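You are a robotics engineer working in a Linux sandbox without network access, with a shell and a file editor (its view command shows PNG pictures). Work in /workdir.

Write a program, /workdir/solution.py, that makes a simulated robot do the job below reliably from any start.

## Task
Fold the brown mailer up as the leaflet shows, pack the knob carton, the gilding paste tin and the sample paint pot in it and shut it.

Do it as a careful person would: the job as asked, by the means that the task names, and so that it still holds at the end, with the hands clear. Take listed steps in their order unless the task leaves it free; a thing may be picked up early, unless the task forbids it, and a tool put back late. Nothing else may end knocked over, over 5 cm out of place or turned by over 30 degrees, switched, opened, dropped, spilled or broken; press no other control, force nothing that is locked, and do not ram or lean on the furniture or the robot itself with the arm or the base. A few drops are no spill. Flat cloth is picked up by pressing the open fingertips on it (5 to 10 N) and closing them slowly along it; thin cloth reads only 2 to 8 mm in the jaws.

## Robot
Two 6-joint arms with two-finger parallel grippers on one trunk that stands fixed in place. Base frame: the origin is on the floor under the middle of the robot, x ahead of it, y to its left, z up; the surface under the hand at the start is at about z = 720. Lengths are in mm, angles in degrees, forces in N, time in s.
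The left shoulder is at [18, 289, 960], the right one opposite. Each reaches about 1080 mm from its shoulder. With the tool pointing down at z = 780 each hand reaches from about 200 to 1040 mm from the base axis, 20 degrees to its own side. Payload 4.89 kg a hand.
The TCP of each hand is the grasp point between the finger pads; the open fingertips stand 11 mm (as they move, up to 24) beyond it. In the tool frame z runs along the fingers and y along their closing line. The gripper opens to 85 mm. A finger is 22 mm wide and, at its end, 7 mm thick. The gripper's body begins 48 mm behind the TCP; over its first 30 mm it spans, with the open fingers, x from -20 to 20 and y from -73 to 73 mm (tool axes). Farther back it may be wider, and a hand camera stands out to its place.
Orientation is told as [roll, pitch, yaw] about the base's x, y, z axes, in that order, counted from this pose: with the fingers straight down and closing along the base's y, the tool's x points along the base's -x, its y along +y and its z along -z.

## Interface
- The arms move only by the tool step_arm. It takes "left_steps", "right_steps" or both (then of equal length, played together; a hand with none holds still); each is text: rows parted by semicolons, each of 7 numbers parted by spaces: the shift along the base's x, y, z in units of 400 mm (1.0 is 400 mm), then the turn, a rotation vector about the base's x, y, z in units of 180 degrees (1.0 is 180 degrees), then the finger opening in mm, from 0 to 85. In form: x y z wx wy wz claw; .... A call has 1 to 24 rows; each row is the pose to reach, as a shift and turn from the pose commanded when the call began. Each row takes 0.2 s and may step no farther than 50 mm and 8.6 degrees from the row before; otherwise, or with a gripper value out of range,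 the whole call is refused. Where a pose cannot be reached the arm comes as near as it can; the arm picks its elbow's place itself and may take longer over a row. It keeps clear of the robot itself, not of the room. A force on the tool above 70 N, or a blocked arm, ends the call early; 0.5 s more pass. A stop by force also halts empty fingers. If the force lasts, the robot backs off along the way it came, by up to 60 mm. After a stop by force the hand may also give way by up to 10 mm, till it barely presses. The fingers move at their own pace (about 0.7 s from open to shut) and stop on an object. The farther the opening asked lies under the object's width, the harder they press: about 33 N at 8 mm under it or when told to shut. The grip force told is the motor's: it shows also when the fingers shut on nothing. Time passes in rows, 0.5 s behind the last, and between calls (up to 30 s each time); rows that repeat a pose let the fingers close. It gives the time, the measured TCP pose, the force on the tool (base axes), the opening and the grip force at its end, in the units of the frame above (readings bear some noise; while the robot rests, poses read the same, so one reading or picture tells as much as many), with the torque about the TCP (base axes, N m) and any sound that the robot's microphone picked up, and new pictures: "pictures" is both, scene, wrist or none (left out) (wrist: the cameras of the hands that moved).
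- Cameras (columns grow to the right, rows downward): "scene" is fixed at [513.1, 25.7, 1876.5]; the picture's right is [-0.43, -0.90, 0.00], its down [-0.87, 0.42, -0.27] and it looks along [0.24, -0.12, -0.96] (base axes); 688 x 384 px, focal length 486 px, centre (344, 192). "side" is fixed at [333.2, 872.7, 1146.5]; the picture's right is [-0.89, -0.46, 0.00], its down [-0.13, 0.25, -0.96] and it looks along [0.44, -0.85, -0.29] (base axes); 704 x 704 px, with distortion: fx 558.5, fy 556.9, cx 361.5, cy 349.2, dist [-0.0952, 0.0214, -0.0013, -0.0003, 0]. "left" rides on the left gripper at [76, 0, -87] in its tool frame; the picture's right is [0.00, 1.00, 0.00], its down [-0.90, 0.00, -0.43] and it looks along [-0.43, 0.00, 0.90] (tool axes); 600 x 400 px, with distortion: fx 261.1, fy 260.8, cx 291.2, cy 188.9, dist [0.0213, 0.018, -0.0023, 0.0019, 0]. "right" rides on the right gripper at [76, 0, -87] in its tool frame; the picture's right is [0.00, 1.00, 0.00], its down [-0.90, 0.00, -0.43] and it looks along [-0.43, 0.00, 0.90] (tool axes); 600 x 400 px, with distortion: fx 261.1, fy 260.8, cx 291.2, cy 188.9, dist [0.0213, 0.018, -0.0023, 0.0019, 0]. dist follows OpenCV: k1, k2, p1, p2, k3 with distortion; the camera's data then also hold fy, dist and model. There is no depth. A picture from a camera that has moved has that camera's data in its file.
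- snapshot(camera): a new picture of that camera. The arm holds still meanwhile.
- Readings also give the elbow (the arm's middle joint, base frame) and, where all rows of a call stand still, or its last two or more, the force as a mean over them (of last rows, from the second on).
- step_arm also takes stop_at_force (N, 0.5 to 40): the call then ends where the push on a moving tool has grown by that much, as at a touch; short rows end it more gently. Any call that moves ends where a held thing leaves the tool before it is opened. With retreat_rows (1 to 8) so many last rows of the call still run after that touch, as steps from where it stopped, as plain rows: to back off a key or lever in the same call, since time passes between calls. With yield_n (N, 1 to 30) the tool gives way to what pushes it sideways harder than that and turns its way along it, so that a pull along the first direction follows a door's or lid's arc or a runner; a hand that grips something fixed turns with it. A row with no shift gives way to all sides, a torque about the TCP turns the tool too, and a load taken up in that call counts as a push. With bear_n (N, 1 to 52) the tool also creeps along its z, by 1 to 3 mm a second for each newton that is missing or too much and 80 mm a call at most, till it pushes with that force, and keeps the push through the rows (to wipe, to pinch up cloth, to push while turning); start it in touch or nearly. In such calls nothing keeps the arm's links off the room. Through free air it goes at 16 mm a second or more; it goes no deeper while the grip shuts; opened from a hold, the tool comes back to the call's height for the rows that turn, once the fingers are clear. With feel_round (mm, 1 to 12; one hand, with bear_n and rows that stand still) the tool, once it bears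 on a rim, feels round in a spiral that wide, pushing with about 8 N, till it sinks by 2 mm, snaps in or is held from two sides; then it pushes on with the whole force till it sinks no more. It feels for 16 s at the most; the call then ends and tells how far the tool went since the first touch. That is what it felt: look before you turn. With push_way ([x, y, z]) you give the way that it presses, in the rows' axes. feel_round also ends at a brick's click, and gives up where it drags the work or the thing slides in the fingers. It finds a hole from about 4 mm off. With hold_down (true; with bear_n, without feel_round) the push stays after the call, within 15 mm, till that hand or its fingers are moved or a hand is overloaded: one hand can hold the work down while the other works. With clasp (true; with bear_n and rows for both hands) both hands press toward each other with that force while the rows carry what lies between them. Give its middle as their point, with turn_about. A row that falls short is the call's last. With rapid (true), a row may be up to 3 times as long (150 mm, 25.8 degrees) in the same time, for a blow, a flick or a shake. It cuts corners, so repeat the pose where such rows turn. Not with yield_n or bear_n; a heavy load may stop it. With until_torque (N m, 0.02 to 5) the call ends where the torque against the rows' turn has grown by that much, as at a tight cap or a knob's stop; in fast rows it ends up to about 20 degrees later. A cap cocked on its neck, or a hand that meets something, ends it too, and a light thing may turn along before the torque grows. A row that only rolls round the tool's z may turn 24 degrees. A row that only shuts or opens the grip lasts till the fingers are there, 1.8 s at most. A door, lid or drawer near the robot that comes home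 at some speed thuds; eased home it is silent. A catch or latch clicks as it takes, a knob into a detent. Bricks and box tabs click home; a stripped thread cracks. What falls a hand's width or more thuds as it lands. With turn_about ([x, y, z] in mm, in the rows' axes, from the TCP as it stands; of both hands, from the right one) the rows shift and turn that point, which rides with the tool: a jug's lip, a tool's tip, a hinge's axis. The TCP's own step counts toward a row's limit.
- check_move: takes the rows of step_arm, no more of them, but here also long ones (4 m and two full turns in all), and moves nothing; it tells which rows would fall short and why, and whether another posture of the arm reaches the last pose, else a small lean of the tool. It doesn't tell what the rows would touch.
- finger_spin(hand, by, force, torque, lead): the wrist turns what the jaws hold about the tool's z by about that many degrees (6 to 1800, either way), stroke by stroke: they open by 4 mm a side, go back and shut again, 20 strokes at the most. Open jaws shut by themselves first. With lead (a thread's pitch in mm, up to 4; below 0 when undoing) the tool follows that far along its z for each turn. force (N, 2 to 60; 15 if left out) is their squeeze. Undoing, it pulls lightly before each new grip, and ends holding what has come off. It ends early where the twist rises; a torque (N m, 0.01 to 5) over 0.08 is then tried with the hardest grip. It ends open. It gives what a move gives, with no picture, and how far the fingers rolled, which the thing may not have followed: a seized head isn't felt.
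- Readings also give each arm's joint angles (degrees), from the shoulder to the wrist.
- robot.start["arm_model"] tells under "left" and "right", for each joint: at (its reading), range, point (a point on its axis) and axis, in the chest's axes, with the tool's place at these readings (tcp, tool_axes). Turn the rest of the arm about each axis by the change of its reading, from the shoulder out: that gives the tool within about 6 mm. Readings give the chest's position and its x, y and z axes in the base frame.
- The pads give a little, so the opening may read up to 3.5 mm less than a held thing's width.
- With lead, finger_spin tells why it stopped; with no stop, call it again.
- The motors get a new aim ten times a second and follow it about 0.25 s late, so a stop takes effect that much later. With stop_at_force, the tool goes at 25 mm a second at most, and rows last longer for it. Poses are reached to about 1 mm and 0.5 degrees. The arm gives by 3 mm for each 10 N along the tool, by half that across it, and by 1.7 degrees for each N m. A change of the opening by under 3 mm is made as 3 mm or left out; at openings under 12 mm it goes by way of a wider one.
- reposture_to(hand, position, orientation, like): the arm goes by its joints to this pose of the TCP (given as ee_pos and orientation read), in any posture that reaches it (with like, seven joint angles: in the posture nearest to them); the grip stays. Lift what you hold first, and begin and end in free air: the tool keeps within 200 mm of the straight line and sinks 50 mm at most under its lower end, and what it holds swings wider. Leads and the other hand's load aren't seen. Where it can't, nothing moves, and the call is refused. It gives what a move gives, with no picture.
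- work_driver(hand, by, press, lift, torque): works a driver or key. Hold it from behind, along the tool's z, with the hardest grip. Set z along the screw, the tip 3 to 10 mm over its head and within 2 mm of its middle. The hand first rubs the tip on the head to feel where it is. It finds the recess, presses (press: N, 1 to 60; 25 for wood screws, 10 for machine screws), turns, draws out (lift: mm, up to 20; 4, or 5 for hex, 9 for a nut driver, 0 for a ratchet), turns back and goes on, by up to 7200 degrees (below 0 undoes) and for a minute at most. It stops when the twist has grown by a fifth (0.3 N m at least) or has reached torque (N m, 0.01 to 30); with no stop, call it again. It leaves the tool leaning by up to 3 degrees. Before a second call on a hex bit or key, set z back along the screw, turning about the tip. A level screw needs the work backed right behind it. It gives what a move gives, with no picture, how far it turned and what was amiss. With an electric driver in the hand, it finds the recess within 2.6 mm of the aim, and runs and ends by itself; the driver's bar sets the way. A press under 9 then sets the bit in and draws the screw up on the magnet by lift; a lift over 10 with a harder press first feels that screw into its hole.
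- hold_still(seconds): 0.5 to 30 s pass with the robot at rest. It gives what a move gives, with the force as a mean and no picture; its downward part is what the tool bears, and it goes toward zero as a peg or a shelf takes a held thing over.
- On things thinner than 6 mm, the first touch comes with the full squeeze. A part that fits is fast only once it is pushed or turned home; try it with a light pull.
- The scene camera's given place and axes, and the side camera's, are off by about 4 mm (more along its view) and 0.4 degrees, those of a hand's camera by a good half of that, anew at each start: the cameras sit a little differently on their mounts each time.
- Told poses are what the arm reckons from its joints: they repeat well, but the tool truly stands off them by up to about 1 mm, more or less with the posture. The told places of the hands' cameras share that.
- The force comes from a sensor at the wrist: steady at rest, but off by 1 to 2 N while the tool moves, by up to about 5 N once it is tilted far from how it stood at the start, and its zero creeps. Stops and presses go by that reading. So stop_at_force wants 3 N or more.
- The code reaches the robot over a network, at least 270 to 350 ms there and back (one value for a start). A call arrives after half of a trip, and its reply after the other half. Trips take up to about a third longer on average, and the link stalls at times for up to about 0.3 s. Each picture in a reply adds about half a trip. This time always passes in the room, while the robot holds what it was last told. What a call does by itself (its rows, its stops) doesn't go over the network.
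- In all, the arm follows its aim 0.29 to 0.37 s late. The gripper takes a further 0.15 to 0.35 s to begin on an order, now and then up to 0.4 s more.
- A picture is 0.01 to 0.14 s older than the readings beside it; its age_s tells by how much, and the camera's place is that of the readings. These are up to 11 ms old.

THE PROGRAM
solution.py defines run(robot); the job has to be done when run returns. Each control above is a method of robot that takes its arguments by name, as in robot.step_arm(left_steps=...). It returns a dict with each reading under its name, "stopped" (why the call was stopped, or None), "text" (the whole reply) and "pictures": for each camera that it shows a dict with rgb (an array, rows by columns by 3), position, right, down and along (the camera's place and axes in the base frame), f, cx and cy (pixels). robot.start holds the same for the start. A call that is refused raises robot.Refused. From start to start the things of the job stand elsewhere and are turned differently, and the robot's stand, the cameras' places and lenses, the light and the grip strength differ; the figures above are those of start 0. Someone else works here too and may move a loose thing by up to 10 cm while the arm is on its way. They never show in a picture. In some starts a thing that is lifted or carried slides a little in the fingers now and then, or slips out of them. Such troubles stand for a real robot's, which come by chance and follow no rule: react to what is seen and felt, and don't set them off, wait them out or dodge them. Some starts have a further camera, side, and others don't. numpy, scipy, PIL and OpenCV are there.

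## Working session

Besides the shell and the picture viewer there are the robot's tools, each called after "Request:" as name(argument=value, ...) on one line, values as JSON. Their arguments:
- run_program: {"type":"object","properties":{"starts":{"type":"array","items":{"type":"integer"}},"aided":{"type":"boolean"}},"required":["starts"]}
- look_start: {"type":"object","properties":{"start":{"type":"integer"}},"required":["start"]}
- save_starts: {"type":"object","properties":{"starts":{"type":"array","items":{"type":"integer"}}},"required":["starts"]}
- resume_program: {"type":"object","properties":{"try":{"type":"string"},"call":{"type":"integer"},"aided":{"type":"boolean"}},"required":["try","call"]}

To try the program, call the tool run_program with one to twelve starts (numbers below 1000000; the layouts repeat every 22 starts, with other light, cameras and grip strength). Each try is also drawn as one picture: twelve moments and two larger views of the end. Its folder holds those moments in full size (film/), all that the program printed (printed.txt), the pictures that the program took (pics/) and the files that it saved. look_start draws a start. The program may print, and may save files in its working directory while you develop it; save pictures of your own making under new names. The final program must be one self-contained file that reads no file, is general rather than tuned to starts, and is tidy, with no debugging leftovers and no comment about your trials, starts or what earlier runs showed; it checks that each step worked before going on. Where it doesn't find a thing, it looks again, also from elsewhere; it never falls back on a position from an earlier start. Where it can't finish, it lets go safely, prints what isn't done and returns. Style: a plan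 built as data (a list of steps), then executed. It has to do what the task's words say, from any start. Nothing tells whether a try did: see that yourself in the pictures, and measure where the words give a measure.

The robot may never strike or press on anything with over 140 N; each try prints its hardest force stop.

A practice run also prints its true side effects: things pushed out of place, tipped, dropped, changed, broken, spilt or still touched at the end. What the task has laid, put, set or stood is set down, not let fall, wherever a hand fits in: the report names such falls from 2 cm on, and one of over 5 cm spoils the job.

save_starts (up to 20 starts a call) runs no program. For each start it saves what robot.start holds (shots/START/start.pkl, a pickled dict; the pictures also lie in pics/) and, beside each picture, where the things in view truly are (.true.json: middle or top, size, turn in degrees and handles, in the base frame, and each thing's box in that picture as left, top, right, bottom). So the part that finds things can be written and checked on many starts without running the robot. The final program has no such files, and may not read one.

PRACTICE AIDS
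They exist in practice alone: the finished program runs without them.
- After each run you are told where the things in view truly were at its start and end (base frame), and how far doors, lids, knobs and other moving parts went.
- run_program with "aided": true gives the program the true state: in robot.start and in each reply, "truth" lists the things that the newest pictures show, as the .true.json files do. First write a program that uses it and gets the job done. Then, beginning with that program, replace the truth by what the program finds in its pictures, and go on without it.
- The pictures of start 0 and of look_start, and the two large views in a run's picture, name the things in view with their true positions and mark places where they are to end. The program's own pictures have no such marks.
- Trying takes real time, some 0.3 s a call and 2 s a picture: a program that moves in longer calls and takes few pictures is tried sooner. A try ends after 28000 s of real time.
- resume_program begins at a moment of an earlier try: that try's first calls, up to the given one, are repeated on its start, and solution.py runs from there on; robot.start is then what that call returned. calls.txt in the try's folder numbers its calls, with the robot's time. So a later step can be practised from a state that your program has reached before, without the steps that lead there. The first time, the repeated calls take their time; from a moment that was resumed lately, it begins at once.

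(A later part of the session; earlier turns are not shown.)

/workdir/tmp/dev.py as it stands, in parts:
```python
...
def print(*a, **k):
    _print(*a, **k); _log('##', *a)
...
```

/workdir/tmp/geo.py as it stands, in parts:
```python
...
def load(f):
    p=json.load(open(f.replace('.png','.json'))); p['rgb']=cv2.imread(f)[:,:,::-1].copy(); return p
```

View /workdir/tmp/m.png

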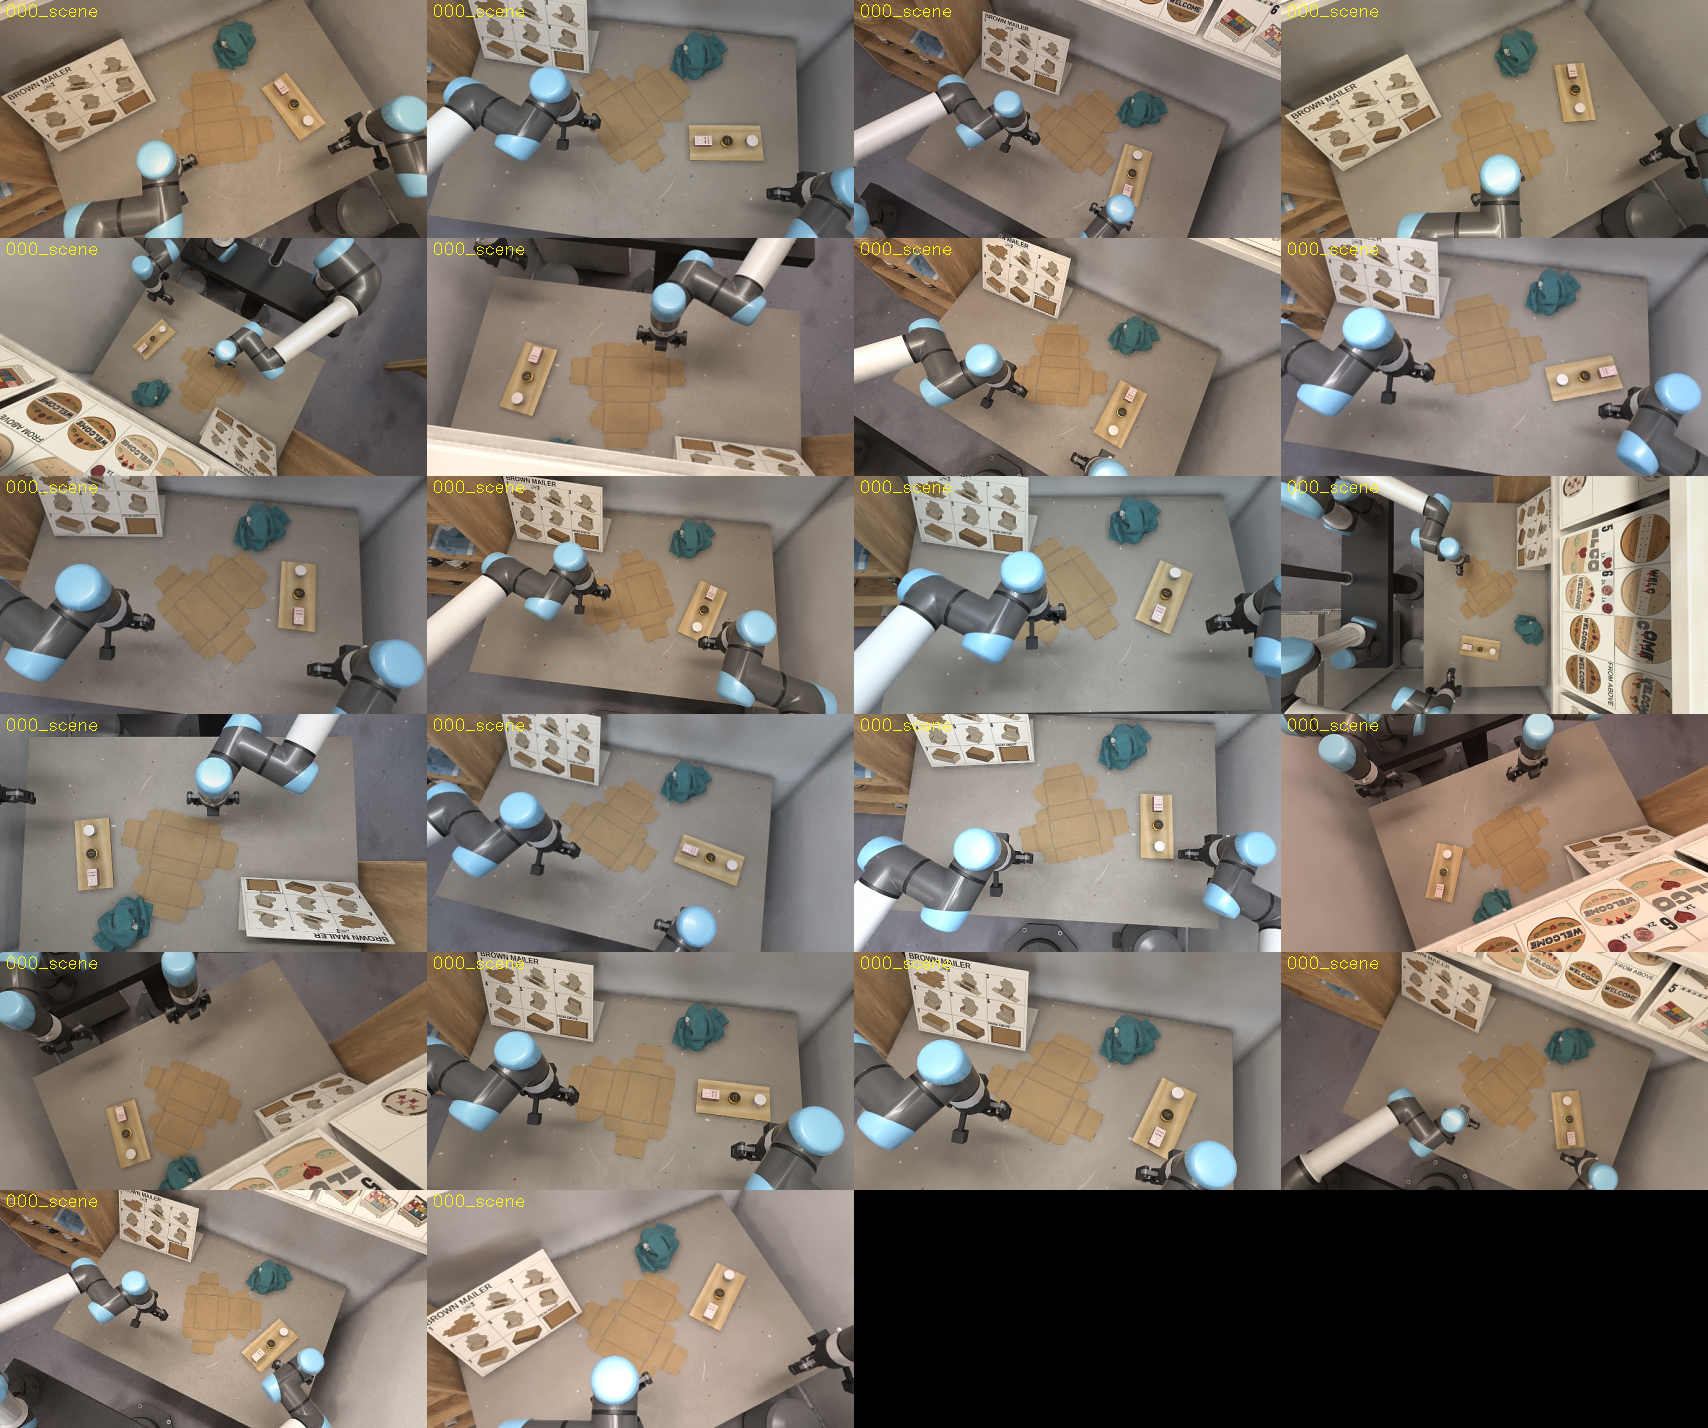

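```bash
cd /workdir && python3 - <<'E'
import cv2,numpy as np,json,glob
rows=[]
for s,(cx,cy) in ((1,(420,100)),(12,(235,320)),(16,(290,335))):
    im=cv2.imread(f'shots/{s}/pics/000_scene.png'); im=cv2.copyMakeBorder(im,80,80,80,80,0)
    rows.append(cv2.resize(im[cy+80-70:cy+80+70,cx+80-70:cx+80+70],None,fx=4,fy=4,interpolation=cv2.INTER_CUBIC))
    T=json.load(open(f'shots/{s}/pics/000_scene.true.json')); T=T if isinstance(T,list) else T.get('things',T)
    print(s,[(t['name'].replace('brown mailer ',''),round(t['centre'][2],1),round(t.get('now',0),1)) for t in T])
cv2.imwrite('tmp/m.png',np.hstack(rows))
E
ls runs/051_start1 runs/051_start1/film runs/053_start12/pics | head -70; cut -c1-200 runs/051_start1/log.txt | head -20; cut -c1-220 runs/053_start12/log.txt | head -24
```

```text
runs/051_start1:
calls.txt
film
film.png
goods.pkl
log.txt
pics
printed.txt
solution.py
state_003.pkl
state_011.pkl
state_019.pkl
state_028.pkl
state_035.pkl
state_041.pkl

runs/051_start1/film:
00_0s.png
01_16s.png
02_23s.png
03_29s.png
04_35s.png
05_43s.png
06_49s.png
07_61s.png
08_66s.png
09_82s.png
10_91s.png
11_102s.png

runs/053_start12/pics:
000_left.json
000_left.png
000_right.json
000_right.png
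000_scene.json
000_scene.png
000_side.json
000_side.png
004_right.json
004_right.png
013_right.json
013_right.png
014_scene.json
014_scene.png
016_right.json
016_right.png
017_scene.json
017_scene.png
019_right.json
019_right.png
020_scene.json
020_scene.png
032_right.json
032_right.png
033_scene.json
033_scene.png
042_right.json
042_right.png
044_right.json
044_right.png
047_right.json
047_right.png
049_right.json
049_right.png
071_right.json
071_right.png
090_right.json
090_right.png
092_right.json
STEP lay the blank square after call 0
## lay the blank square
1 t3/4 l [-300.4  -40.6  229.6] F[ 0. -0.  0.] w0.0/22  | [ 71.  239.9] -48.0 
2 t7/8 r [109.1 237.9 329.7] F[-0. -0.  0.] w0.0/22  | [ 70.8 240.2] -48.0 
3 snapshot right
   LOOK find c3 [773.  -71.6] 222.5 share 0.78 
   TRUE err [ 5.9 -4.3] 0.5 
4 t10/13 r [ 87.8 242.4  34.5] F[-0. -0.  0.] w0.0/22  | [ 70.8 240.2] -48.0 
5 t12/16 r [ 87.9 242.1  27.5] F[-0.  0.  1.] w0.0/17  5 (right hand): the force on the tool changed by as much as was asked; the  | [ 70.8 240.2] -48.0 
6 t16/82 r [-42.1 -27.5  26.9] F[ 3.  4. 11.] w0.0/18  | [-15.4  74.2] -51.9 
7 t19/86 r [-42.4 -31.   90.8] F[ 0.  0. -0.] w0.0/21  | [-15.4  73.4] -52.0 
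8 t20/88 l [-299.9  -40.2  229.6] F[ 0. -0.  0.] w0.0/22  | [-15.4  73.4] -52.0 
9 t23/92 r [104.3 233.1 330.3] F[-0. -0. -0.] w0.0/21  | [-15.4  73.4] -52.1 
10 snapshot right
11 snapshot scene
   LOOK find c11 [609.   14.7] 578.6 share 0.89 
   TRUE err [ 3.9 -2.1] 0.72 
12 t27/101 r [ 4.1 76.9 35.1] F[-0.  0.  0.] w0.0/22  | [-15.4  73.4] -52.0 
13 t29/104 r [ 3.9 76.8 27.3] F[-0.  0.  1.] w0.0/17  5 (right hand): the force on the tool changed by as much as was asked; the  | [-15.4  73.4] -52.0 
14 t31/112 r [-21.2  14.6  26.8] F[ 2.  4. 11.] w0.0/17  | [-35.4  28.6] -52.0 
STEP lay the blank square after call 0
## lay the blank square
1 t3/4 l [-300.3  -39.9  229.9] F[ 0. -0.  1.] w0.0/36  | [136.7 131.7] -13.4 
2 t6/9 r [148.5 143.8 330.4] F[ 0. -0. -0.] w0.0/36  | [136.8 131.8] -13.3 
3 snapshot right
   LOOK find c3 [ 670.3 -138.7] -103.4 share 0.72 
   TRUE err [ 2.2 -1. ] -0.03 
4 t9/14 r [136.9 151.1  34. ] F[-0.  0. -0.] w0.0/36  | [136.8 131.8] -13.3 
5 t11/20 r [136.9 151.5  26.8] F[-0.  0.  1.] w0.0/35 row 5 (right): F changed by as much as was a | [136.8 131.8] -13.3 
6 t15/74 r [-68.9 -25.6  26.7] F[ 4.  3. 12.] w0.0/35  | [-4.  13.8] -17.7 
7 t17/84 r [-69.5 -27.5  90.2] F[-0.  0. -1.] w0.0/36  | [-3.  15.2] -17.7 
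8 t18/85 l [-299.9  -40.2  229.8] F[ 0. -0.  0.] w0.0/36  | [-3.  15.2] -17.7 
9 t21/88 r [149.6 143.6 330.4] F[-0.  0. -1.] w0.0/36  | [-3.  15.1] -17.8 
10 snapshot right
11 snapshot scene
12 t24/92 r [229.3  53.7 360.5] F[-1.  0. -1.] w0.0/36  | [-3.  15.2] -17.7 
13 snapshot right
14 snapshot scene
15 t28/97 r [ 88.5 213.3 360.7] F[-0. -0.  0.] w0.0/36  | [-3.  15.1] -17.8 
16 snapshot right
17 snapshot scene
   LOOK find c17 [555.8   3.9] -107.6 share 0.83 
   TRUE err [-1.1  0.4] 0.16 
18 t33/104 l [-184.7   77.6   31.4] F[0. 0. 1.] w0.0/35 r [185.2 -77.   31.5] F[-0.  0.  0.] w0.0/36  | [ 1.  -0.2] -0.2 Traceback (most recent call last):
  File "<stdin>", line 7, in <module>
KeyError: 'centre'
```

View /workdir/tmp/m.png

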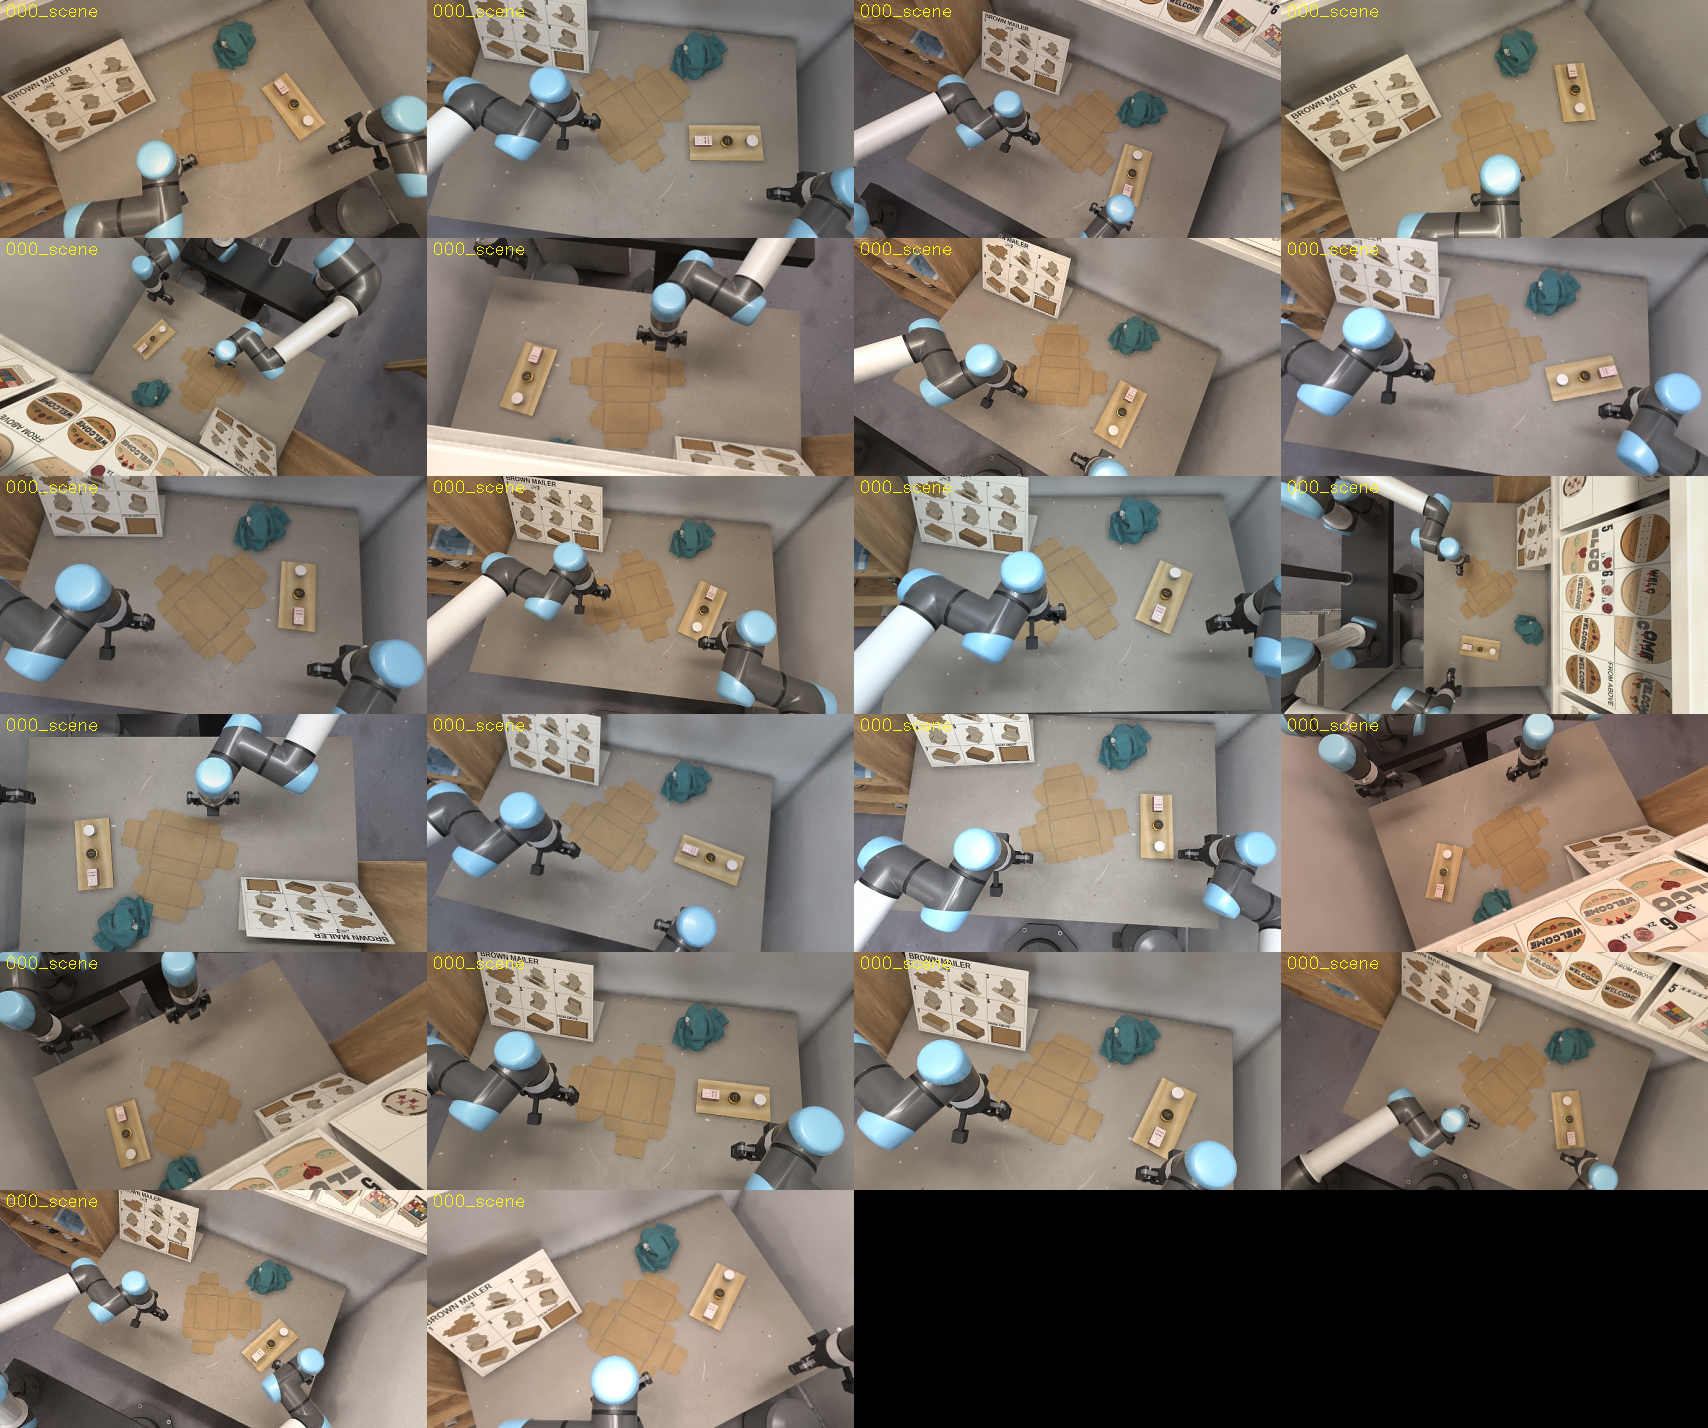

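```bash
cd /workdir && python3 - <<'E'
import cv2,numpy as np,json,glob
rows=[]
for s,(cx,cy) in ((1,(420,100)),(12,(235,320)),(16,(290,335))):
    im=cv2.imread(f'shots/{s}/pics/000_scene.png'); im=cv2.copyMakeBorder(im,80,80,80,80,0)
    rows.append(cv2.resize(im[cy+80-70:cy+80+70,cx+80-70:cx+80+70],None,fx=4,fy=4,interpolation=cv2.INTER_CUBIC))
    T=json.load(open(f'shots/{s}/pics/000_scene.true.json')); T=T if isinstance(T,list) else T.get('things',T)
    print(s,[(t['name'].replace('brown mailer ',''),round(t['centre'][2],1),round(t.get('now',0),1)) for t in T if 'centre' in t])
a=np.hstack(rows)
def fit(f):
    im=cv2.imread(f); return cv2.resize(im,(560,int(560*im.shape[0]/im.shape[1])))[:373]
def pad(im): return cv2.copyMakeBorder(im,0,373-im.shape[0],0,0,0)
b=np.hstack([pad(fit(f)) for f in ('runs/051_start1/pics/004_right.png','runs/053_start12/pics/004_right.png','runs/051_start1/film/11_102s.png')])
cv2.imwrite('tmp/m.png',np.vstack([a,b]))
E
cat runs/051_start1/printed.txt | head
```

```text
1 [('brown mailer', 722.0, 0), ('knob carton', 743.0, 0), ('gilding paste tin', 739.0, 0), ('sample paint pot', 745.0, 0), ('front wall', 722.0, 0.1), ('right front ear', 722.0, -0.0), ('left front ear', 722.0, 0.0), ('right outer wall', 722.0, 0.0), ('right wall top', 722.0, 0.0), ('order board', 724.0, 0), ('left outer wall', 721.0, -0.0), ('right inner wall', 722.0, -0.0), ('left wall top', 721.0, 0.0), ('back wall', 722.0, 0.3), ('right back ear', 722.0, -0.0)]
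12 [('brown mailer', 722.0, 0), ('knob carton', 743.0, 0), ('gilding paste tin', 739.0, 0), ('sample paint pot', 745.0, 0), ('left front ear', 722.0, -0.0), ('front wall', 722.0, 0.0), ('left outer wall', 722.0, -0.0), ('left wall top', 722.0, -0.0), ('left inner wall', 722.0, -0.0), ('right front ear', 722.0, -0.0), ('left back ear', 722.0, -0.0), ('back wall', 722.0, 0.3), ('right outer wall', 722.0, -0.0), ('order board', 724.0, 0), ('right wall top', 722.0, -0.0)]
16 [('brown mailer', 722.0, 0), ('knob carton', 743.0, 0), ('gilding paste tin', 739.0, 0), ('sample paint pot', 745.0, 0), ('right front ear', 722.0, -0.0), ('right inner wall', 722.0, 0.0), ('front wall', 722.0, -0.0), ('right wall top', 722.0, 0.0), ('right outer wall', 722.0, -0.1), ('left front ear', 722.0, -0.0), ('right back ear', 722.0, -0.0), ('order board', 724.0, 0), ('left outer wall', 722.0, -0.1), ('right lid wing', 722.0, -0.0)]
lay the blank square
measure the blank
The mailer is folded, packed and shut.
sim 101 real 238 calls 50
```

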